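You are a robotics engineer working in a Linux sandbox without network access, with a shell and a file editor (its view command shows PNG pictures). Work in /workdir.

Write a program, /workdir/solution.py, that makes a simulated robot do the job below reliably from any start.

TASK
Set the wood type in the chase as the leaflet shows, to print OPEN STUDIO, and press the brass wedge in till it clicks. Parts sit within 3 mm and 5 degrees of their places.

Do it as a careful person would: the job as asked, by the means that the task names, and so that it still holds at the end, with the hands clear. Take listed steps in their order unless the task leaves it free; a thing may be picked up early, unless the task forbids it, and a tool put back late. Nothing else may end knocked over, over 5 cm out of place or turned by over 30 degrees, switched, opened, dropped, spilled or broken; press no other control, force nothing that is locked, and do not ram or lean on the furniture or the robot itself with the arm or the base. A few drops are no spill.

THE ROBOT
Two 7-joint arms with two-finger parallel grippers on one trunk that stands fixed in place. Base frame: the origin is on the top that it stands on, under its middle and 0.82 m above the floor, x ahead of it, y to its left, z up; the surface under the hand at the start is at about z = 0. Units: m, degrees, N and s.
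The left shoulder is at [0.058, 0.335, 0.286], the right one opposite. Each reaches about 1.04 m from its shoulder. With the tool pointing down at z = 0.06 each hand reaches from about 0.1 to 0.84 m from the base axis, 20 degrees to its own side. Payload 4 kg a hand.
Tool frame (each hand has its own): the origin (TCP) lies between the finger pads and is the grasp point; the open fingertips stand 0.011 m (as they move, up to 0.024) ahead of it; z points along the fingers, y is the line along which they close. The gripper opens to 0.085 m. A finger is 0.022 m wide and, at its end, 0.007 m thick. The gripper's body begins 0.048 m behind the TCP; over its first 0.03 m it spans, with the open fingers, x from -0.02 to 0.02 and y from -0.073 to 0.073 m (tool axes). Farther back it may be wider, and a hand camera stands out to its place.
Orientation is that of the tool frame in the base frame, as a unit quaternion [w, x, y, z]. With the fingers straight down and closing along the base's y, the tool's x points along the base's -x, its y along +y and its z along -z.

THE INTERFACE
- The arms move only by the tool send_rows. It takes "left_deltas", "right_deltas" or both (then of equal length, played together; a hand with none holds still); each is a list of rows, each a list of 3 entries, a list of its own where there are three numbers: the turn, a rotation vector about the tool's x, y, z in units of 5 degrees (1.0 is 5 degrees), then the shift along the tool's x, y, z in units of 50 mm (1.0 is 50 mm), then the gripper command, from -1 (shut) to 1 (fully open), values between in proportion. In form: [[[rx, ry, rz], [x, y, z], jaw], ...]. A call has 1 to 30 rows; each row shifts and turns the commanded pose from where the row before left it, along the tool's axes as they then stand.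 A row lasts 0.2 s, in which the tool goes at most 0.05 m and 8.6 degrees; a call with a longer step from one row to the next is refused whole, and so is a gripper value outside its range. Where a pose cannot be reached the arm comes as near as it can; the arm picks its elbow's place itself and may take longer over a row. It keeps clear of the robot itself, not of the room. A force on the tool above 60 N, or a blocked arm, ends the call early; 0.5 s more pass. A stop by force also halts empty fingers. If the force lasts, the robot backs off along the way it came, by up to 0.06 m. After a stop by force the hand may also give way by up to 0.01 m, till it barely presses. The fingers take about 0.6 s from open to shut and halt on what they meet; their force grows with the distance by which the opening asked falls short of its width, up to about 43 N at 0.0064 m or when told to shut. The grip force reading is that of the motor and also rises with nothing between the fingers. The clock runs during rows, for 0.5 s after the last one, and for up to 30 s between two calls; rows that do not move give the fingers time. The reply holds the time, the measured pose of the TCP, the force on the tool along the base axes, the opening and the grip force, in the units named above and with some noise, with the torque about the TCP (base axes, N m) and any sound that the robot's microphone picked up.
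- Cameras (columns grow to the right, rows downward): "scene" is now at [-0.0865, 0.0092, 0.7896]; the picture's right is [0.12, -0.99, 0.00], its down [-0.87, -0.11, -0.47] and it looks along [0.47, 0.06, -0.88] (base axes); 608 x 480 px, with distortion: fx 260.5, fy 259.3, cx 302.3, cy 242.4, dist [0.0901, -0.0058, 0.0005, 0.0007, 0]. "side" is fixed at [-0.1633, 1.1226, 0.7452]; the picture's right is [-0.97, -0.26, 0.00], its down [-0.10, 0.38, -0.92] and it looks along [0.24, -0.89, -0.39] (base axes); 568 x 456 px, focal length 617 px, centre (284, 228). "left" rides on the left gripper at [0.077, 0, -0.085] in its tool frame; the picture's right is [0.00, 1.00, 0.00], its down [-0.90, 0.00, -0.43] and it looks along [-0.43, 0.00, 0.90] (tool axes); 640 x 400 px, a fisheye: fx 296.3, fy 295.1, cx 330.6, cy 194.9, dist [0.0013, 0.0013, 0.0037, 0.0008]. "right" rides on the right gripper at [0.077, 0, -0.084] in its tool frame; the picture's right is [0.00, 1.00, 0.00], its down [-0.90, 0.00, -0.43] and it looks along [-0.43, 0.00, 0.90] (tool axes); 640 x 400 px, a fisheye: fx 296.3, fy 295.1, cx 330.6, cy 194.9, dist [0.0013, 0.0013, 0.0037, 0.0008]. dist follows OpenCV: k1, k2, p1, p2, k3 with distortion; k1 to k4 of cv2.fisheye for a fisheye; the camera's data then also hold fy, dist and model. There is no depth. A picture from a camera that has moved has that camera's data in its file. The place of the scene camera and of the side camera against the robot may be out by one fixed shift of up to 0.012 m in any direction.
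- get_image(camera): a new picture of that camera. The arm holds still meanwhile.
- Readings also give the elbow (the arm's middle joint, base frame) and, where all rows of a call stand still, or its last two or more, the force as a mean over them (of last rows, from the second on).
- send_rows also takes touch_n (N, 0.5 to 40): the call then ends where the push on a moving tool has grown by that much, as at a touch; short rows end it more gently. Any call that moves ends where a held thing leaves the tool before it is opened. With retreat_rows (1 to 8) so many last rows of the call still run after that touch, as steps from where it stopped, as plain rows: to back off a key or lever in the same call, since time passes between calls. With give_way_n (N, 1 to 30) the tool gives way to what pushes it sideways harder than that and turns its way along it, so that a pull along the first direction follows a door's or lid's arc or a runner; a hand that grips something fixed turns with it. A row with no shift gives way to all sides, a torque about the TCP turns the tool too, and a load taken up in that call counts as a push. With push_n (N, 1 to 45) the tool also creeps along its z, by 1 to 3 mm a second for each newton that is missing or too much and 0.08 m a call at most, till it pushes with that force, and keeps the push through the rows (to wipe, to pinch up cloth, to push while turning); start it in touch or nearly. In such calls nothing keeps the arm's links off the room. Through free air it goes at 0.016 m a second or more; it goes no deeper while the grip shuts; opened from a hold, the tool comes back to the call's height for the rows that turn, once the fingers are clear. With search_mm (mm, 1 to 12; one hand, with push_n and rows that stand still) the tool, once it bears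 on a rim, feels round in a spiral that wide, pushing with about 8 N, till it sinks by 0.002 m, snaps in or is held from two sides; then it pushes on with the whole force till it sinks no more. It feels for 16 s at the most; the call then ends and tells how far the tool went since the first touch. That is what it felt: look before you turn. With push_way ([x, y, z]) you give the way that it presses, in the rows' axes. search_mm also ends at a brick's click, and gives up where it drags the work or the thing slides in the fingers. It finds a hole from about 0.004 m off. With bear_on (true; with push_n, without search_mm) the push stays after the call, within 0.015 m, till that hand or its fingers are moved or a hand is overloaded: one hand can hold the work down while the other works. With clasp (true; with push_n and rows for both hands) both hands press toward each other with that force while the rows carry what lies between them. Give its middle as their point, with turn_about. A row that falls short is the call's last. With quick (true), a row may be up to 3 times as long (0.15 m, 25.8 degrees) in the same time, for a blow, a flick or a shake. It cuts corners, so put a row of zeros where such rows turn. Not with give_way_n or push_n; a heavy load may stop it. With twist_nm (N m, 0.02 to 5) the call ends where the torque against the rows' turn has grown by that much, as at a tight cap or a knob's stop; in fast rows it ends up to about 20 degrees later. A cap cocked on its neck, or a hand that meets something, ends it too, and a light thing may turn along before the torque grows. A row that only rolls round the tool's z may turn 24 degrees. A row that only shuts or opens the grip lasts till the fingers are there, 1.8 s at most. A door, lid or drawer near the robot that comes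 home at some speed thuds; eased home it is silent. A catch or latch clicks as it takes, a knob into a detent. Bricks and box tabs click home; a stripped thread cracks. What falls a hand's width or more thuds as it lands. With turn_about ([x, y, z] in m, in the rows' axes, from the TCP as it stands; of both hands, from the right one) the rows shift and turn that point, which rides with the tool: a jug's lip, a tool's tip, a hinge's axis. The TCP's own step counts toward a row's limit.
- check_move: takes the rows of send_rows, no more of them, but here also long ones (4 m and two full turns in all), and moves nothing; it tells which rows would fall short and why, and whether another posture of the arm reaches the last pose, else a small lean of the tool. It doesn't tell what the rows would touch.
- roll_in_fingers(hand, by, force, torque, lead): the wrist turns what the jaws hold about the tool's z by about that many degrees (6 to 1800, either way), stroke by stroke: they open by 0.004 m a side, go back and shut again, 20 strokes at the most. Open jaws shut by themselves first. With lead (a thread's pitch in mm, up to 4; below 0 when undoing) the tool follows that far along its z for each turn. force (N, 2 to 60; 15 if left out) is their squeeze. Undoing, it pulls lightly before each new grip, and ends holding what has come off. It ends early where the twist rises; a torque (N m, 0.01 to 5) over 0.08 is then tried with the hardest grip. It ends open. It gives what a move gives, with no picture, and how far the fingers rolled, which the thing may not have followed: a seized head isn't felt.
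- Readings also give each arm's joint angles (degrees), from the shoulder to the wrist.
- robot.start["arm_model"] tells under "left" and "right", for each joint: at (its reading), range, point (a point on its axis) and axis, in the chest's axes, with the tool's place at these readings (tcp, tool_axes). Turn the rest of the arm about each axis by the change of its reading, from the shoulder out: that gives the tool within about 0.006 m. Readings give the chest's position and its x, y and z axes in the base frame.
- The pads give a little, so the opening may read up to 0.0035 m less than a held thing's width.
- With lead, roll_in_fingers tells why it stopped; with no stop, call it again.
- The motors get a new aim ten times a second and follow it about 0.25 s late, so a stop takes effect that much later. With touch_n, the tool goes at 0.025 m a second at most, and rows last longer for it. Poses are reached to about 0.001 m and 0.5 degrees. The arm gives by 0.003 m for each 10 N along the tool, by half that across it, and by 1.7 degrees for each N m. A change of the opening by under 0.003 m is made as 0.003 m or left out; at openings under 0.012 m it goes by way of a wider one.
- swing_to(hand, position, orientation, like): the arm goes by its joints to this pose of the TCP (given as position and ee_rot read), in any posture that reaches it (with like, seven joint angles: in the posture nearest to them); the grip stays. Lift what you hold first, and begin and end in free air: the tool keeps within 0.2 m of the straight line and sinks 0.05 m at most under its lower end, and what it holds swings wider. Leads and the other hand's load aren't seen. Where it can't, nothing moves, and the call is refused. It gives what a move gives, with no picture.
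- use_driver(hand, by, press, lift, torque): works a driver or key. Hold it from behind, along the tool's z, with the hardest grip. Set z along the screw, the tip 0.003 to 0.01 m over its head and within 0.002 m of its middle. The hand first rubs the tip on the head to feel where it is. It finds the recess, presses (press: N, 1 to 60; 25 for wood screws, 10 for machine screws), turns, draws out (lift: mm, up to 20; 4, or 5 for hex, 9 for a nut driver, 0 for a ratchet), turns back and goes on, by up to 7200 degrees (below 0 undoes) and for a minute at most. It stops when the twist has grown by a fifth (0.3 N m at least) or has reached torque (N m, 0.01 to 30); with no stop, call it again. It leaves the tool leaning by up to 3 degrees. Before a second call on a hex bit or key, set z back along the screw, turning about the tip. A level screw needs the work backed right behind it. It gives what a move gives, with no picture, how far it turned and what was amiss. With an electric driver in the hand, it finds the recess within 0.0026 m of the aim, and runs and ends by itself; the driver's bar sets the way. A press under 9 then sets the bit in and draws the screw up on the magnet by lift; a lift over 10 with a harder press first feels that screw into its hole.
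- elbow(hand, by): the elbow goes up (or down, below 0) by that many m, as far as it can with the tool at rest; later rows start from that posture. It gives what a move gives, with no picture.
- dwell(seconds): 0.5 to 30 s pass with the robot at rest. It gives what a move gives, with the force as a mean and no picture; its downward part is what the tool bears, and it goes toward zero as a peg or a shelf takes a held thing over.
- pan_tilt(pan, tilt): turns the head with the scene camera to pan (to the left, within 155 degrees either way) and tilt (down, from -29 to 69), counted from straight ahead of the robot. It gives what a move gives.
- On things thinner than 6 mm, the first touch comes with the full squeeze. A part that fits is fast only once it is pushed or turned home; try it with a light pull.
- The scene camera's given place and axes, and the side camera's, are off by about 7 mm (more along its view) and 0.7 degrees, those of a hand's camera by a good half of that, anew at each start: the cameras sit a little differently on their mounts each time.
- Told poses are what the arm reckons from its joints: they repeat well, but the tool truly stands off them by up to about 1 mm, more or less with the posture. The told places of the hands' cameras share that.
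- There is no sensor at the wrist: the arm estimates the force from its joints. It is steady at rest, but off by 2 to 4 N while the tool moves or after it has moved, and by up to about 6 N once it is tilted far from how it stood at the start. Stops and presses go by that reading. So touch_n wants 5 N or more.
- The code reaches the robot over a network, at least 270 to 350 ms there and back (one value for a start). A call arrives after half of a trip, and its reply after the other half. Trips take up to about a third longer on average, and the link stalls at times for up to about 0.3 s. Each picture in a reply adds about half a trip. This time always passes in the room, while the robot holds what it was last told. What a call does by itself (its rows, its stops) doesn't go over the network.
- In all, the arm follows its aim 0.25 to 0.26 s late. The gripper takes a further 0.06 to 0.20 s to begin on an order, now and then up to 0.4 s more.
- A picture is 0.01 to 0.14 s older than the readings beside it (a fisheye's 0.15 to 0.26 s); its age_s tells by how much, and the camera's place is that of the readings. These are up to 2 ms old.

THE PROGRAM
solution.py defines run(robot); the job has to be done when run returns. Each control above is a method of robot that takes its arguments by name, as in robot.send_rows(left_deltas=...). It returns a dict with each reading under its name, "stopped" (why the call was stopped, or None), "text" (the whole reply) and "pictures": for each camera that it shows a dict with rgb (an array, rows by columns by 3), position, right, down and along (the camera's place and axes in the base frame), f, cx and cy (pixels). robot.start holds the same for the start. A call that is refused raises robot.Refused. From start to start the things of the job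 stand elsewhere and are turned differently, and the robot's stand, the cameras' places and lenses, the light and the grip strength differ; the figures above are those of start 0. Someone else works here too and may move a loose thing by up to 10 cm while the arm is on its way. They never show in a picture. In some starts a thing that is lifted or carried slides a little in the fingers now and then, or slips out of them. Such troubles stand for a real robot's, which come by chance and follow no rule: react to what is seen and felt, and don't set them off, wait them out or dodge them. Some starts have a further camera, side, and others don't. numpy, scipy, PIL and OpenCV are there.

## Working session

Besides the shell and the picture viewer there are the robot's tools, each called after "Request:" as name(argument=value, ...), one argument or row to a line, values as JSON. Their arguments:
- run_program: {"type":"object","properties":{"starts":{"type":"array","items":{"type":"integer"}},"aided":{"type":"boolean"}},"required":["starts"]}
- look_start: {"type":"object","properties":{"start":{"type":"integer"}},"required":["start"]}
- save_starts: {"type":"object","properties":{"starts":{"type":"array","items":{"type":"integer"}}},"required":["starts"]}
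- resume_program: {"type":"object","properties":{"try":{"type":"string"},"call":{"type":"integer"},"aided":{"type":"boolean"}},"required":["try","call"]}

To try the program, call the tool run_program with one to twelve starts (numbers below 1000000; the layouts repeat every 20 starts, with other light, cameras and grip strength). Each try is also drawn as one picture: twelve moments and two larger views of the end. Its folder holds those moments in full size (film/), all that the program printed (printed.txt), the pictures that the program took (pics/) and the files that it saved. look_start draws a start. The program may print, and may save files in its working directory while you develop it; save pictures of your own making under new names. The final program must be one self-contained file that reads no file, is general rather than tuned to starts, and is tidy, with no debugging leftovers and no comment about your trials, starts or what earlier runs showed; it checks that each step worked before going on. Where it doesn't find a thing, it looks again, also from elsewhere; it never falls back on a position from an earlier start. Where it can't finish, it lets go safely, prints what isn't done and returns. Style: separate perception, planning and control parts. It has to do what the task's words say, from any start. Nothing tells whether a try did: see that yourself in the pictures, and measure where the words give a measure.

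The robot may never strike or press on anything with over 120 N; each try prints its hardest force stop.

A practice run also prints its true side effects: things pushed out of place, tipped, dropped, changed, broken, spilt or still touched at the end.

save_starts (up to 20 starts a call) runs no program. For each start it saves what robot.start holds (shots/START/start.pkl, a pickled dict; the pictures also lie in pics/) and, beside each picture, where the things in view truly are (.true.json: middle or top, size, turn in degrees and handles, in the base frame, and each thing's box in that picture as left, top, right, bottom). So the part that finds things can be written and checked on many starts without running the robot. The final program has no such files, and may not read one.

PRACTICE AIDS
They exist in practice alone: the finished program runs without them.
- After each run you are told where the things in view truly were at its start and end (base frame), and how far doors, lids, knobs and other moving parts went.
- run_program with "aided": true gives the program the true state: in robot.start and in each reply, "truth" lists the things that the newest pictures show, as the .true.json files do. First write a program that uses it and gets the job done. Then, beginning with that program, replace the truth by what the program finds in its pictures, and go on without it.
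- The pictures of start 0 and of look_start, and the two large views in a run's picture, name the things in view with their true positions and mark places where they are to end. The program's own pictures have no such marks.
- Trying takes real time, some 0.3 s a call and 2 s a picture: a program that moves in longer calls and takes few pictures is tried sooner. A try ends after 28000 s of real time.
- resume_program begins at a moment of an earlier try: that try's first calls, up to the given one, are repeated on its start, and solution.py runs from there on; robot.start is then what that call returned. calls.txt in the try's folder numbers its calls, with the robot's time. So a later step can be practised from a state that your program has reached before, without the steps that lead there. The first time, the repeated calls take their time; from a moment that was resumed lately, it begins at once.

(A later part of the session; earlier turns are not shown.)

```bash
cd /workdir/dev && ls && wc -l p*.py && cat p0_head.py p1_shapes.py
```

```text
base.py
brief.sh
build.sh
cal1.py
cam.py
debug.py
e1.py
e2.py
e3.py
e4.py
e5.py
e6.py
e7.py
e8.py
emu.py
geom.py
gl.py
m004.pkl
mont.py
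p0_head.py
p1_shapes.py
p2_vision.py
p3_world.py
p4_fallen.py
p5_plan.py
p6_arm.py
p7_job.py
pfit.py
rep.sh
t1.py
t10.py
t11.py
t12.py
t13.py
t14.py
t15.py
t16.py
t17.py
t18.py
t19.py
t2.py
t20.py
t21.py
t3.py
t4.py
t6.py
t7.py
t8.py
t9.py
t_common.py
t_drop.py
x004.pkl
   86 p0_head.py
  157 p1_shapes.py
  295 p2_vision.py
  221 p3_world.py
  168 p4_fallen.py
  351 p5_plan.py
  139 p6_arm.py
  466 p7_job.py
   43 pfit.py
 1926 total
"""Set wood type in a chase to print OPEN STUDIO and lock it with the brass wedge.

Lengths are in metres and angles in radians unless a name says otherwise.  A pose is a 4 x 4
matrix.  Every part has its own frame: origin in the middle of its foot, x along the line of
type (to the right), y toward the head of the letters, z up.
"""
import functools
import itertools
from dataclasses import dataclass

import cv2
import numpy as np
from scipy.ndimage import gaussian_filter, maximum_filter, minimum_filter
from scipy.spatial import ConvexHull
from scipy.spatial.transform import Rotation

MM = 1e-3
DEG = np.pi / 180
CORNERS = np.array(list(itertools.product((-0.5, 0.5), repeat=3)))      # of a unit box


# ======================================================================================
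# Geometry
# ======================================================================================

def pose(position=(0, 0, 0), rotation=None):
    matrix = np.eye(4)
    matrix[:3, 3] = position
    if rotation is not None:
        matrix[:3, :3] = rotation
    return matrix


def shift(x=0.0, y=0.0, z=0.0):
    return pose((x, y, z))


def turn(x=0.0, y=0.0, z=0.0):
    return pose(rotation=Rotation.from_rotvec([x, y, z]).as_matrix())


def nudge(step):
    """The pose of a shift and a rotation vector, given as six numbers."""
    return shift(*step[:3]) @ turn(*step[3:])


def step_between(start, end):
    """The six numbers that lead from one pose to another, in the axes of the first."""
    change = inverse(start) @ end
    return np.r_[change[:3, 3], Rotation.from_matrix(change[:3, :3]).as_rotvec()]


def inverse(matrix):
    return pose(-matrix[:3, :3].T @ matrix[:3, 3], matrix[:3, :3].T)


def transform(matrix, points):
    return np.asarray(points, float) @ matrix[:3, :3].T + matrix[:3, 3]


def heading(matrix):
    return np.arctan2(matrix[1, 0], matrix[0, 0])


def tilt(matrix):
    return np.arccos(np.clip(matrix[2, 2], -1, 1))


def level(matrix, height):
    """The same place and heading, standing upright at the given height."""
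    return shift(*matrix[:2, 3], height) @ turn(z=heading(matrix))


def unit(vectors):
    return vectors / np.maximum(np.linalg.norm(vectors, axis=-1, keepdims=True), 1e-12)


def hull(points):
    """The convex outline of points as seen from above."""
    return cv2.convexHull(np.float32(points[:, :2]))[:, 0]


def rectangle(width, depth, x=0.0, y=0.0):
    return np.array([[-1, -1], [1, -1], [1, 1], [-1, 1]]) * [width / 2, depth / 2] + [x, y]


# ======================================================================================
# The things of the job: solid models, and the layout that the leaflet shows
# ======================================================================================

HIDDEN, BOARD, WOOD, INK, IRON, STEEL, RED, BROWN, BRASS = range(9)
LOG_COLOUR = np.log([[100, 100, 100], [150, 95, 55], [175, 113, 48], [65, 47, 39], [80, 61, 51],
                     [185, 139, 98], [215, 45, 25], [160, 68, 28], [195, 122, 32]])
HUES = {BRASS: [-0.3, 1.2, -0.75], BROWN: [1, -1, 0]}       # these stand out by their hue alone

BOARD_SIZE = np.array([780, 220]) * MM       # the chase starts in its middle
BOARD_TOP = 26 * MM
BED = 4 * MM                    # the bed of the chase and the top of its walls, over its foot
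WALL_TOP = 15 * MM
INSIDE = np.array([166, 118]) * MM
FINGER_WIDTH = 22 * MM

TAB = (60, 8, 22.5)             # length, width and top of the wedge's handle, in mm
STROKE = 5.5
GLYPHS = {  # middle lines of the strokes in mm, mirrored as they are seen on the blocks
    "O": [[(5.6, 15.2), (10.2, 10.4), (10.2, -10.4), (5.6, -15.2), (-5.6, -15.2),
           (-10.2, -10.4), (-10.2, 10.4), (-5.6, 15.2), (5.6, 15.2)]],
    "P": [[(10.2, -18), (10.2, 15.2), (-5.6, 15.2), (-10.2, 10.4), (-10.2, 2.7), (-5.6, -2.3),
           (10.2, -2.3)]],
    "E": [[(-12.9, 15.2), (10.2, 15.2), (10.2, -15.2), (-12.9, -15.2)], [(-8.9, 0), (10.2, 0)]],
    "N": [[(-10.2, 18), (-10.2, -18)], [(10.2, 18), (10.2, -18)], [(-10.2, -16), (10.2, 16)]],
    "S": [[(-12, 8.4), (-5.6, 15.2), (5.6, 15.2), (10.2, 10.4), (10.2, 4.6), (5.7, 0.8),
           (-5.7, -0.8), (-10.2, -4.6), (-10.2, -10.4), (-5.6, -15.2), (5.6, -15.2), (12, -8.4)]],
    "T": [[(-12.9, 15.2), (12.9, 15.2)], [(0, 15.2), (0, -18)]],
    "U": [[(-10.2, 18), (-10.2, -10.4), (-5.6, -15.2), (5.6, -15.2), (10.2, -10.4), (10.2, 18)]],
    "D": [[(10.2, 15.2), (10.2, -15.2), (-5.6, -15.2), (-10.2, -10.4), (-10.2, 10.4),
           (-5.6, 15.2), (10.2, 15.2)]],
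    "I": [[(0, 18), (0, -18)]],
    "L": [[(10.2, 18), (10.2, -15.2), (-12.9, -15.2)]],
    "R": [[(10.2, -18), (10.2, 15.2), (-5.6, 15.2), (-10.2, 10.4), (-10.2, 4.2), (-5.6, -0.8),
           (10.2, -0.8)], [(-0.9, -0.8), (-11.1, -17.5)]],
}


class Solid:
    """A convex solid of one material, lofted through outlines given as (corners, height) in mm."""

    def __init__(self, material, *outlines):
        self.material = material
        rings = [np.c_[corners, np.full(len(corners), height)] * MM for corners, height in outlines]
        self.corners = np.concatenate(rings)
        self.planes = np.unique(np.round(ConvexHull(self.corners).equations, 7), axis=0)
        self.edges = [edge for ring in rings for edge in zip(ring, np.roll(ring, -1, axis=0))]
        self.edges += [edge for low, high in zip(rings, rings[1:]) for edge in zip(low, high)]

    def depth(self, origin, rays):
        """How far each ray runs till it enters the solid; infinity where it misses."""
        slope = rays @ self.planes[:, :3].T
        gap = -(self.planes[:, :3] @ origin + self.planes[:, 3])
        cut = gap / np.where(np.abs(slope) < 1e-12, 1e-12, slope)
        enter = np.where(slope <= -1e-12, cut, 0).max(axis=1)
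        leave = np.where(slope > -1e-12, cut, np.inf).min(axis=1)
        return np.where(enter < leave, enter, np.inf)


def prism(material, corners, low, high):
    return Solid(material, (corners, low), (corners, high))


class Shape:
    """A thing made of solids, with points along its edges for matching it to pictures.

    key is the material that marks it out against the material ground; size is that of its
    body without any relief, and symmetric tells that a half turn leaves it the same.
    """

    def __init__(self, name, solids, size, key, ground, symmetric=False, spacing=1.5):
        self.name, self.solids, self.key, self.ground = name, solids, key, ground
        self.size, self.symmetric = np.array(size) * MM, symmetric
        corners = np.concatenate([solid.corners for solid in solids])
        self.height = corners[:, 2].max()
        self.extent = np.r_[self.size[:2], self.height]
        self.middle = (corners.min(axis=0) + corners.max(axis=0)) / 2
        self.radius = np.linalg.norm(corners - self.middle, axis=1).max()
        points, tangents = [], []
        for start, end in (edge for solid in solids for edge in solid.edges):
            count = int(np.linalg.norm(end - start) / (spacing * MM)) - 1
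            for share in np.arange(1, count + 1) / (count + 1) if count > 0 else ():
                points.append(start + share * (end - start))
                tangents.append(unit(end - start))
        self.points, self.tangents = np.array(points), np.array(tangents)


def stroke_outlines(line):
    """The four corners of each straight piece of a stroke, mitred where pieces meet."""
    line = np.array(line, float)
    normals = unit(np.diff(line, axis=0)) @ [[0, 1], [-1, 0]]
    closed = np.allclose(line[0], line[-1])
    before = np.vstack([normals[-1 if closed else 0], normals])
    after = np.vstack([normals, normals[0 if closed else -1]])
    mitre = (before + after) / (1 + (before * after).sum(axis=1, keepdims=True)) * STROKE / 2
    left, right = line + mitre, line - mitre
    return [np.array([left[i], left[i + 1], right[i + 1], right[i]]) for i in range(len(normals))]


def letter_shape(letter):
    width = 14 if letter == "I" else 30
    solids = [prism(WOOD, rectangle(width, 40), 0, 20)]
    solids += [prism(INK, corners, 20, 23) for line in GLYPHS[letter]
               for corners in stroke_outlines(line)]
    return Shape(letter, solids, (width, 40, 20), INK, WOOD, symmetric=letter in "OISN")


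def chase_shape():
    solids = [prism(STEEL, rectangle(226, 178), 0, 4), prism(RED, rectangle(50, 8, 0, 67), 14.5, 15.1)]
    for width, depth, x, y in ((198, 16, 0, 67), (198, 16, 0, -67), (16, 150, 91, 0), (16, 150, -91, 0)):
        foot = rectangle(width, depth, x, y)
        solids.append(Solid(IRON, (foot, 4), (foot, 13.5), (rectangle(width - 3, depth - 3, x, y), 15)))
    return Shape("chase", solids, (226, 178, 15), IRON, STEEL, spacing=3)


def spacing_shape(name, width, depth):
    body = rectangle(width, depth)
    solids = [Solid(BROWN, (rectangle(width - 2, depth - 2), 0), (body, 1.5), (body, 19))]
    return Shape(name, solids, (width, depth, 19), BROWN, BOARD, symmetric=True)


def wedge_shape():
    body = rectangle(164, 20)
    solids = [Solid(BRASS, (rectangle(160, 15), 0), (body, 6), (body, 12.5)),
              prism(BRASS, rectangle(*TAB[:2]), 12.5, TAB[2])]
    return Shape("wedge", solids, (164, 20, 12.5), BRASS, BOARD, symmetric=True, spacing=2)


def gripper_shape(opening):
    """The fingers and their links in the tool frame, a little oversize: what they hide."""
    half, tip = opening / MM / 2, fingertip(opening) / MM
    solids = [prism(HIDDEN, rectangle(42, 156), -130, tip - 62)]
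    for side in (-1, 1):
        for width, thickness, back in ((24, 9, -1), (28, 18, 17), (42, 50, 36)):
            corners = rectangle(width, thickness, 0, side * (half - 1 + thickness / 2))
            solids.append(prism(HIDDEN, corners, tip - 62, tip - back))
    return Shape("gripper", solids, (42, 156, 0), HIDDEN, HIDDEN, spacing=1000)


def fingertip(opening):
    """How far the fingertips stand ahead of the tool's origin; they swing on links."""
    link = 57.15 * MM
    return 24.4 * MM - link + np.sqrt(link ** 2 - (opening / 2 - 6 * MM) ** 2)


LETTERS = [letter_shape(letter) for letter in GLYPHS]
CHASE = chase_shape()
SPACER = spacing_shape("spacer", 44, 40)
STRIP = spacing_shape("strip", 165, 16)
WEDGE = wedge_shape()
SHAPES = {shape.name: shape for shape in LETTERS + [SPACER, STRIP, WEDGE]}
KINDS = (LETTERS, [SPACER], [STRIP], [WEDGE])       # shapes that are searched for together

# The leaflet's lines, from the red mark toward the robot; each is set from right to left.
LINES = (("O", "P", "E", "N", "spacer"), ("strip",), ("S", "T", "U", "D", "I", "O"), ("wedge",))
```

```bash
cd /workdir/dev && cat p2_vision.py
```

```text
# ======================================================================================
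# Perception: pictures, edge matching and template search
# ======================================================================================

@dataclass(eq=False)
class Body:
    """A shape at a pose; a fallen one doesn't stand upright on the board or on the chase's bed."""
    shape: Shape
    pose: np.ndarray
    fallen: bool = False

    @property
    def middle(self):
        return transform(self.pose, self.shape.middle)

    def corners(self, margin=0.0):
        return transform(self.pose, (CORNERS + [0, 0, 0.5]) * (self.shape.extent + [2 * margin, 2 * margin, 0]))

    def outline(self, margin=0.0):
        return hull(self.corners(margin))


def cast(origin, rays, bodies):
    """The depth and the material that each ray meets first."""
    depth, material = np.full(len(rays), np.inf), np.full(len(rays), BOARD)
    for body in bodies:
        toward = body.middle - origin
        near = np.flatnonzero(toward @ toward - (rays @ toward) ** 2 < body.shape.radius ** 2)
        if len(near) == 0:
            continue
        start, local = transform(inverse(body.pose), origin), rays[near] @ body.pose[:3, :3]
        for solid in body.shape.solids:
            entry = solid.depth(start, local)
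            first = entry < depth[near]
            depth[near[first]], material[near[first]] = entry[first], solid.material
    return depth, material


def contrast_weights(inner, outer):
    """Weights of the log colours that tell one material from another, hue before brightness."""
    change = LOG_COLOUR[outer] - LOG_COLOUR[inner]
    weights = change - 0.7 * change.mean(axis=-1, keepdims=True)
    for material, hue in HUES.items():
        weights = np.where((np.equal(inner, material) | np.equal(outer, material))[..., None], hue, weights)
    scale = (weights * change).sum(axis=-1, keepdims=True)
    return weights * scale / np.maximum(scale ** 2, 1e-4)


class View:
    """One picture with its camera model and whatever of the robot hides a part of it."""

    def __init__(self, picture, mount=None, tool=None, opening=None):
        self.lens = picture
        self.rgb = np.asarray(picture["rgb"], np.float32)
        axes = np.stack([picture["right"], picture["down"], picture["along"]], axis=1)
        self.told = pose(picture["position"], Rotation.from_matrix(axes).as_matrix())
        self.pose = self.told if mount is None else self.told @ mount
        self.tool = tool
        self.screens = [] if tool is None else [Body(gripper_shape(opening), tool)]

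    @property
    def eye(self):
        return self.pose[:3, 3]

    def project(self, points, camera=None):
        camera, lens = self.pose if camera is None else camera, self.lens
        x, y, z = np.moveaxis((points - camera[:3, 3]) @ camera[:3, :3], -1, 0)
        if lens.get("model") == "fisheye":
            radius = np.hypot(x, y) + 1e-12
            angle = np.arctan2(radius, z)
            scale = angle * np.polyval([*lens["dist"][::-1], 1], angle ** 2) / radius
            x, y = x * scale, y * scale
        else:
            k1, k2, p1, p2, k3 = lens.get("dist", np.zeros(5))
            x, y = x / np.maximum(z, 1e-3), y / np.maximum(z, 1e-3)
            r2 = np.minimum(x * x + y * y, 4)
            scale = np.polyval([k3, k2, k1, 1], r2)
            x, y = (x * scale + 2 * p1 * x * y + p2 * (r2 + 2 * x * x),
                    y * scale + 2 * p2 * x * y + p1 * (r2 + 2 * y * y))
        return np.stack([lens["cx"] + lens["f"] * x, lens["cy"] + lens.get("fy", lens["f"]) * y], -1)

    def covers(self, pixels, margin=4):
        rows, columns = self.rgb.shape[:2]
        inside = ((pixels >= margin) & (pixels < [columns - margin, rows - margin])).all(axis=-1)
        if self.lens.get("model") == "fisheye":
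            off_axis = np.linalg.norm(pixels - [self.lens["cx"], self.lens["cy"]], axis=-1)
            inside &= off_axis < 1.05 * self.lens["f"]
        return inside

    def colours(self, pixels):
        """The colours at an array of rows by columns of picture positions."""
        pixels = pixels.astype(np.float32)
        return cv2.remap(self.rgb, pixels[..., 0], pixels[..., 1], cv2.INTER_LINEAR,
                         borderMode=cv2.BORDER_REPLICATE)

    def sees(self, points):
        """Which points lie in the picture, clear of the fingers."""
        rays = unit(points - self.eye)
        return self.covers(self.project(points)) & np.isinf(cast(self.eye, rays, self.screens)[0])


@dataclass
class Edges:
    """Edge points of a body (in its frame) and where a picture shows them, across the edge."""
    view: View
    points: np.ndarray
    pixels: np.ndarray
    normals: np.ndarray
    expected: int

    def misfit(self, body_pose, camera=None):
        shown = self.view.project(transform(body_pose, self.points), camera)
        return ((shown - self.pixels) * self.normals).sum(axis=1)


def match_edges(view, body, others, reach):
    """Find, within reach pixels, the body's edges at which two materials should meet."""
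    local = body.shape.points
    points, tangents = transform(body.pose, local), body.shape.tangents @ body.pose[:3, :3].T
    rays, distance = unit(points - view.eye), np.linalg.norm(points - view.eye, axis=1)
    across = unit(np.cross(rays, tangents))
    pixels = view.project(points)
    bodies = [body, *others, *view.screens]

    def meets(chosen, offset):
        return cast(view.eye, unit(rays[chosen] + across[chosen] * offset / view.lens["f"]), bodies)

    chosen = np.flatnonzero(view.covers(pixels))
    (depth_in, inner), (depth_out, outer) = meets(chosen, -0.1), meets(chosen, 0.1)
    usable = ((inner != outer) & (np.minimum(inner, outer) > HIDDEN)
              & ~(np.isin(inner, (WOOD, BOARD)) & np.isin(outer, (WOOD, BOARD)))
              & (np.abs(np.minimum(depth_in, depth_out) - distance[chosen]) < 0.7 * MM))
    chosen, inner, outer = chosen[usable], inner[usable], outer[usable]
    clean = (meets(chosen, -1.8)[1] == inner) & (meets(chosen, 1.8)[1] == outer)
    chosen, weights = chosen[clean], contrast_weights(inner[clean], outer[clean])
    if len(chosen) == 0:
        return Edges(view, np.zeros((0, 3)), np.zeros((0, 2)), np.zeros((0, 2)), 0)

    points, pixels = points[chosen], pixels[chosen]
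    along = unit(view.project(points + tangents[chosen] * MM) - pixels)
    normals = along @ [[0, 1], [-1, 0]]
    normals *= np.sign(((view.project(points + across[chosen] * MM) - pixels) * normals).sum(axis=1))[:, None]
    steps = np.arange(-reach - 3, reach + 3.1, 0.5)
    line = pixels[:, None] + steps[:, None] * normals[:, None]
    offset, found = locate_step(sum(view.colours(line + side * along[:, None]) for side in (-1, 0, 1)) / 3 + 4,
                                steps, weights, reach)
    return Edges(view, local[chosen][found], (pixels + normals * offset[:, None])[found],
                 normals[found], len(chosen))


def locate_step(profiles, steps, weights, reach):
    """Where each colour profile changes in the way that its weights ask for, and whether it does.

    A picture's hue is softer than its brightness, so the weights only pick the edge; its place
    is then taken from the change of colour that is really there.
    """
    rows = np.arange(len(profiles))
    change, steps = profiles[:, 4:] - profiles[:, :-4], steps[2:-2]
    response = (change / profiles.mean(axis=1, keepdims=True) * weights[:, None]).sum(axis=2)
    rough = np.argmax(np.where(np.abs(steps) <= reach, response * np.exp(-0.4 * (steps / reach) ** 2), -1), axis=1)
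    jump = change[rows, rough - 2] + change[rows, rough + 2]
    sharp = (change * jump[:, None]).sum(axis=2)
    peak = np.argmax(np.where(np.abs(steps - steps[rough, None]) <= 1.5, sharp, -np.inf), axis=1)
    before, top, after = (sharp[rows, peak + side] for side in (-1, 0, 1))
    fraction = np.clip(0.25 * (before - after) / np.minimum(before - 2 * top + after, -1e-6), -0.5, 0.5)
    return steps[peak] + fraction, response[rows, rough] > 0.12


def robust_solve(misfit, values, spread, scale):
    """Gauss-Newton steps on misfit (pixels), outliers weighted down, values held to 0 +- spread."""
    for _ in range(4):
        errors = misfit(values)
        slopes = np.stack([misfit(values + step) - errors for step in np.eye(len(values)) * 1e-5], 1) / 1e-5
        weighted = slopes.T / (1 + (errors / scale) ** 2) ** 2 / (4 * scale) ** 2
        values = values - np.linalg.solve(weighted @ slopes + np.diag(spread ** -2.0),
                                          weighted @ errors + values / spread ** 2)
    return values


def freedom(x, y, z, roll, pitch, yaw):
    """How far a pose may be off in its own axes, given in mm and degrees."""
    return np.maximum([x * MM, y * MM, z * MM, roll * DEG, pitch * DEG, yaw * DEG], 1e-6)


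STANDING = freedom(8, 8, 0.4, 0, 0, 12)


def fit_body(views, body, others, spread=STANDING, reach=8):
    """Fit a body to pictures; gives the fitted body and the share of its edges that agree."""
    values = np.zeros(6)
    for window in [size for size in (16, 8, 4) if size <= reach] + [2, 2]:
        fitted = Body(body.shape, body.pose @ nudge(values))
        matches = [match_edges(view, fitted, others, window) for view in views]
        if sum(len(edges.points) for edges in matches) < 20:
            return body, 0.0

        def misfit(trial):
            return np.concatenate([edges.misfit(body.pose @ nudge(trial)) for edges in matches])

        values = robust_solve(misfit, values, spread, window / 2.5)
    tolerance = max(0.8, 0.45 * MM * views[0].lens["f"] / np.linalg.norm(body.middle - views[0].eye))
    support = (np.abs(misfit(values)) < tolerance).sum() / sum(edges.expected for edges in matches)
    return Body(body.shape, body.pose @ nudge(values)), support


def fit_mount(views, chase, others):
    """How a hand camera sits on its mount, from pictures of the chase taken from several sides."""
    values = np.zeros(12)
    spread = np.r_[freedom(5, 5, 5, 0.6, 0.6, 0.6), freedom(15, 15, 0.3, 0.1, 0.1, 5)]
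    for window in (16, 8, 4, 2, 2):
        fitted = Body(CHASE, chase.pose @ nudge(values[6:]))
        for view in views:
            view.pose = view.told @ nudge(values[:6])
        matches = [match_edges(view, fitted, others, window) for view in views]

        def misfit(trial):
            mount, place = nudge(trial[:6]), chase.pose @ nudge(trial[6:])
            return np.concatenate([edges.misfit(place, edges.view.told @ mount) for edges in matches])

        values = robust_solve(misfit, values, spread, window / 2.5)
    support = (np.abs(misfit(values)) < 1.0).sum() / max(sum(edges.expected for edges in matches), 1)
    return nudge(values[:6]), Body(CHASE, chase.pose @ nudge(values[6:])), support


def grid(width, depth, cell):
    """Points of a flat grid about the origin, rows along y and columns along x."""
    x, y = ((np.arange(count) - (count - 1) / 2) * cell for count in
            (2 * round(width / cell / 2) + 1, 2 * round(depth / cell / 2) + 1))
    return np.stack([*np.meshgrid(x, y), np.zeros((len(y), len(x)))], axis=-1)


def key_contrast(view, shape, points):
    """How much more the picture looks like the shape's key material than its ground, at points."""
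    weights = contrast_weights(shape.ground, shape.key)
    return (np.log(view.colours(view.project(points)) + 4) @ weights).astype(np.float32)


def likeness(view, body):
    """How well the picture of a block's top agrees with the letter that it should bear, up to 1."""
    cell = 0.5 * MM
    points = transform(body.pose, grid(*body.shape.size[:2], cell) + [0, 0, body.shape.height - MM])
    flat = points.reshape(-1, 3)
    material = cast(view.eye, unit(flat - view.eye), [body, *view.screens])[1].reshape(points.shape[:2])
    blur = np.linalg.norm(body.middle - view.eye) / view.lens["f"] / cell
    expected = cv2.GaussianBlur((material == INK).astype(np.float32), (0, 0), blur)
    usable = np.isin(material, (INK, WOOD)) & view.covers(view.project(points))
    usable = cv2.erode(usable.astype(np.uint8), np.ones((3, 3))) > 0
    if usable.mean() < 0.4:
        return 0.0
    return np.corrcoef(expected[usable], key_contrast(view, body.shape, points)[usable])[0, 1]


def template(shape, cell):
    """The key material of a shape as seen from straight above; round a letter it is half dark."""
    border = {IRON: 0, INK: 6 * MM}.get(shape.key, 16 * MM)
    points = grid(shape.size[0] + border, shape.size[1] + border, cell / 3)
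    above = np.array([0, 0, 10.0])
    material = cast(above, unit(points.reshape(-1, 3) - above), [Body(shape, np.eye(4))])[1]
    mask = (material == shape.key) + 0.7 * ((material == BOARD) & (shape.key == INK))
    mask = cv2.GaussianBlur(mask.reshape(points.shape[:2]).astype(np.float32), (0, 0), 2.0)
    return mask[(len(mask) // 2) % 3::3, (mask.shape[1] // 2) % 3::3]


def search(view, shapes, centre, radius, base, threshold):
    """Rough poses, best first, of upright shapes of one kind that stand at the height base."""
    kind = shapes[0]
    cell = 3 * MM if kind is CHASE else 1.5 * MM if kind.key == INK else 2 * MM
    height = base + (kind.height / 2 if kind.key in (BROWN, BRASS) else kind.height - MM)
    side = 2 * (radius + kind.radius + 10 * MM)
    points = grid(side, side, cell) + [centre[0], centre[1], height]
    picture = key_contrast(view, kind, points)
    clear = view.sees(points.reshape(-1, 3)).reshape(picture.shape)
    if not clear.any():
        return []
    picture[~clear] = np.median(picture[clear])
    middle = len(picture) // 2
    templates = [template(shape, cell) for shape in shapes]
    hits = []
    for yaw in np.arange(0, 360, 10 if kind.radius < 40 * MM else 4):
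        spin = cv2.getRotationMatrix2D((middle, middle), float(yaw), 1)
        turned = cv2.warpAffine(picture, spin, picture.shape, borderMode=cv2.BORDER_REPLICATE)
        for shape, pattern in zip(shapes, templates):
            if shape.symmetric and yaw >= 180:
                continue
            score = cv2.matchTemplate(turned, pattern, cv2.TM_CCOEFF_NORMED)
            peaks = (score > threshold) & (score == cv2.dilate(score, np.ones((9, 9))))
            for row, column in zip(*np.nonzero(peaks)):
                window = turned[row:row + pattern.shape[0], column:column + pattern.shape[1]]
                x, y = (np.array([column, row]) - (np.array(score.shape[::-1]) - 1) / 2) * cell
                if np.hypot(x, y) < radius and window.std() > 0.3 * pattern.std():
                    place = shift(centre[0], centre[1], base) @ turn(z=yaw * DEG) @ shift(x, y)
                    hits.append((score[row, column], Body(shape, place)))
    return sorted(hits, key=lambda hit: -hit[0])
```

```bash
cd /workdir/dev && cat p3_world.py
```

```text
# ======================================================================================
# Perception: what stands where
# ======================================================================================

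def family(shape):
    """The shapes that a given one has to be told apart from."""
    return LETTERS if shape.key == INK else [shape]


def overlap(first, second):
    """Whether two convex outlines overlap."""
    for corners in (first, second):
        axes = (np.roll(corners, -1, axis=0) - corners) @ [[0, 1], [-1, 0]]
        a, b = first @ axes.T, second @ axes.T
        if ((a.max(axis=0) < b.min(axis=0)) | (b.max(axis=0) < a.min(axis=0))).any():
            return False
    return True


class World:
    """The chase and the loose parts, as they were last seen."""

    def __init__(self):
        self.chase = None
        self.board = None
        self.parts = []

    def bodies(self, without=()):
        return [body for body in [self.chase, *self.parts] if body and body not in without]

    def in_chase(self, body_pose):
        """A pose in the frame of the chase's bed."""
        return inverse(self.chase.pose @ shift(z=BED)) @ body_pose

    def on_bed(self, bed_pose):
        return self.chase.pose @ shift(z=BED) @ bed_pose

    def holds(self, point):
        return (np.abs(self.in_chase(shift(*point))[:2, 3]) < INSIDE / 2).all()

    def on_board(self, point):
        return (np.abs(transform(inverse(self.board), point)[..., :2]) < BOARD_SIZE / 2 - 3 * MM).all(axis=-1)

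    def floor(self, point):
        """The height at which a part stands at a place."""
        return self.chase.pose[2, 3] + BED if self.holds(point) else BOARD_TOP

    def has_room(self, body):
        """Whether a body could stand where it seems to: on the board, and not in a wall of the chase."""
        corners = Body(body.shape, self.in_chase(body.pose)).outline()
        if self.holds(body.middle):
            return (np.abs(corners) < INSIDE / 2 + 3 * MM).all()
        return self.on_board(body.middle) and not overlap(corners, rectangle(*INSIDE + 24 * MM))

    def contents(self):
        return [part for part in self.parts if self.holds(part.middle)]

    def move_chase(self, new_pose):
        """Put the chase, and what stands in it, at a new pose."""
        if self.chase is not None:
            for part in self.contents():
                part.pose = new_pose @ inverse(self.chase.pose) @ part.pose
            self.chase.pose = new_pose
        else:
            self.chase = Body(CHASE, new_pose)

    def track_chase(self, view, hidden_by=()):
        """Refit the chase to a near view; tells whether it is about where it was."""
        start = Body(CHASE, level(self.chase.pose, BOARD_TOP))
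        fitted, support = fit_body([view], start, [*self.contents(), *hidden_by], freedom(4, 4, 1, 0.2, 0.2, 3))
        DEBUG("chase", fitted, support, view)
        if support > 0.45:
            self.move_chase(fitted.pose)
        return support > 0.45

    def refit(self, view, parts):
        """Follow small shifts of parts; gives those that the picture bears out.

        Spacing wood is lower than the type, so when it is hemmed in it shows by its colour alone.
        """
        seen = []
        for part in parts:
            if view.sees(transform(part.pose, part.shape.points)).mean() > 0.6:
                start = Body(part.shape, level(part.pose, self.floor(part.middle)))
                fitted, support = fit_body([view], start, self.bodies(without=[part]),
                                           freedom(3, 3, 0.7, 0.3, 0.3, 4))
                DEBUG("refit", fitted, support, view, self.in_chase(fitted.pose))
                if support > 0.5:
                    part.pose = fitted.pose
                if support > 0.5 or (part.shape.key == BROWN and is_red(view, part)):
                    seen.append(part)
        return seen

    def find_chase(self, view, centre, radius):
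        """Search a picture for the chase; tells whether it was found."""
        hits = search(view, [CHASE], centre, radius, BOARD_TOP, 0.4)
        for _, hit in [hit for hit in hits if red_mark_shows(view, hit[1])][:1]:
            self.move_chase(hit.pose)
            return True
        return False

    def scan(self, view, shapes, centre, radius, guesses=()):
        """Search a picture round a place for upright parts of one kind, and take them into the model.

        The edges of spacing wood and brass can pass for a letter, so none is believed to be there.
        """
        hits = search(view, shapes, centre, radius, self.floor(centre), 0.5)
        for _, hit in hits:
            sight = hit.middle - view.eye
            hit.pose = shift(*sight / sight[2] * (self.floor(hit.middle) - hit.pose[2, 3])) @ hit.pose
        found, plain = [], [part for part in self.parts if shapes[0].key == INK and part.shape.key != INK]
        for body in self.verified(view, guesses, [hit for hit in hits if self.on_board(hit[1].middle)]):
            if not any(overlap(body.outline(-3 * MM), other.outline()) for other in found + plain):
                found.append(body)
        return [self.register(body) for body in found]

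    def verified(self, view, guesses, hits):
        """The guesses and hits that the picture bears out, fitted, the most convincing first."""
        tried, rated = [], []
        for score, hit in [(None, guess) for guess in guesses] + hits:
            rivals = [(best, other) for best, other in tried if np.linalg.norm(other.middle - hit.middle) < 9 * MM]
            if score and (len(tried) >= 70 or any(
                    score < best - 0.15 or (other.shape is hit.shape and other.pose[:3, 0] @ hit.pose[:3, 0] > 0.9)
                    for best, other in rivals)):
                continue
            if score:
                tried.append((score, hit))
            others = [body for body in self.bodies()
                      if body is self.chase or not overlap(hit.outline(-4 * MM), body.outline())]
            fitted, support = fit_body([view], hit, others, freedom(4, 4, 1.5, 0.5, 0.5, 6))
            rating = conviction(view, fitted, support, score) if self.has_room(fitted) else 0.0
            DEBUG("hit", fitted, support, view, score, rating)
            if rating > 0:
                rated.append((rating, fitted))
        return [body for _, body in sorted(rated, key=lambda pair: -pair[0])]

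    def register(self, body):
        """Take a fresh sighting into the model, in place of what it shows to be out of date."""
        if body.shape.symmetric and self.in_chase(body.pose)[0, 0] < 0:
            body.pose = body.pose @ turn(z=np.pi)
        covered = [part for part in self.parts if overlap(body.outline(-4 * MM), part.outline())]
        same = [part for part in covered if part.shape is body.shape][:1]
        self.parts = [part for part in self.parts if part not in covered or part in same]
        if same:
            same[0].pose, same[0].fallen = body.pose, False
            return same[0]
        self.parts.append(body)
        return body

    def forget(self, part):
        self.parts = [other for other in self.parts if other is not part]


def conviction(view, body, support, score):
    """How sure a fitted body is to be real, or 0; score is that of its search, None if it was expected.

    Brass mirrors its surroundings, so fewer of its edges show.  Gloss can wash a letter out,
    so an expected one is given the benefit of the doubt.  A narrow block explains less.
    """
    needed = 0.35 if body.shape is WEDGE and (score is None or score > 0.8) else 0.5
    if (support < needed or view.sees(transform(body.pose, body.shape.points)).mean() < 0.6
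            or is_red(view, body) != (body.shape.key == BROWN)):
        return 0.0
    benefit = 0.0 if score else 0.08
    if body.shape.key != INK:
        return support + benefit
    similar = likeness(view, body)
    if similar < (0.6 if score else 0.3) or (score and body.shape.name == "I" and not stroke_ends(view, body)):
        return 0.0
    return (similar + 0.5 * support + benefit) * (body.shape.size[0] / (30 * MM)) ** 0.2


def stroke_ends(view, body):
    """Whether a supposed I is a dark bar all along and no more, unlike an edge, a gap or a shadow."""
    points = np.array([[(x, y, 0) for x in (-5, 0, 5)] for y in (-27, -12, 0, 12, 27)]) * MM
    shade = key_contrast(view, body.shape, transform(body.pose, points + [0, 0, body.shape.height - 1.5 * MM]))
    darker = shade[:, 1] - np.maximum(shade[:, 0], shade[:, 2])
    return darker[1:4].min() > 0.08 and darker[[0, 4]].max() < 0.5 * darker[1:4].mean()


def is_red(view, body):
    """Whether the top of a part is clearly redder than what lies round it, as the spacing wood is."""
    width, depth, height = body.shape.size
    patches = grid(width - 6 * MM, depth - 6 * MM, 2 * MM), grid(width + 0.1, depth + 0.1, 5 * MM)
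    top, around = (np.median(np.log(view.colours(view.project(transform(body.pose, patch + [0, 0, height]))) + 4)
                             @ HUES[BROWN]) for patch in patches)
    return top - around > 0.25


def red_mark_shows(view, chase):
    """Whether the far wall of a supposed chase is redder than the near one."""
    strip = grid(36 * MM, 4 * MM, 2 * MM) + [0, 67 * MM, WALL_TOP]
    far, near = (np.log(view.colours(view.project(transform(chase.pose, strip * [1, side, 1]))) + 4)
                 @ contrast_weights(IRON, RED) for side in (1, -1))
    return far.mean() - near.mean() > 0.2


def fit_held(view, shape, grasp):
    """Where a held part sits now; gives the tool's pose in the part's frame.

    The grasp as it was made is the better guess unless the picture clearly shows a slide.
    """
    closing = np.abs(grasp[:3, 1]) > 0.7
    pads = shift(z=fingertip(shape.size[1]) - 10 * MM)
    gripped = view.tool @ inverse(grasp)
    fits = []
    for pitch, x, z in itertools.product((0, -12, 12, -25, 25), (0, -7, 7), (0, 6)):
        slide = pads @ shift(x * MM, 0, z * MM) @ turn(y=pitch * DEG) @ inverse(pads)
        spread = np.r_[np.where(closing, 0.7 * MM, 4 * MM), np.where(closing, 6 if fits else 1.5, 0.7) * DEG]
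        fits.append(fit_body([view], Body(shape, view.tool @ slide @ inverse(grasp)), [], spread, reach=16))
        DEBUG("held", *fits[-1], view, step_between(gripped, fits[-1][0].pose), len(fits) - 1)
        if fits[0][1] > 0.45:
            break
    fitted, support = max(fits, key=lambda fit: fit[1])
    if support < (0.45 if len(fits) == 1 else 0.8):
        return grasp
    change = step_between(gripped, fitted.pose)
    small = np.linalg.norm(change[:3]) < 2.5 * MM and np.linalg.norm(change[3:]) < 3 * DEG
    return inverse(gripped @ nudge(change / 2 if small else change)) @ view.tool
```

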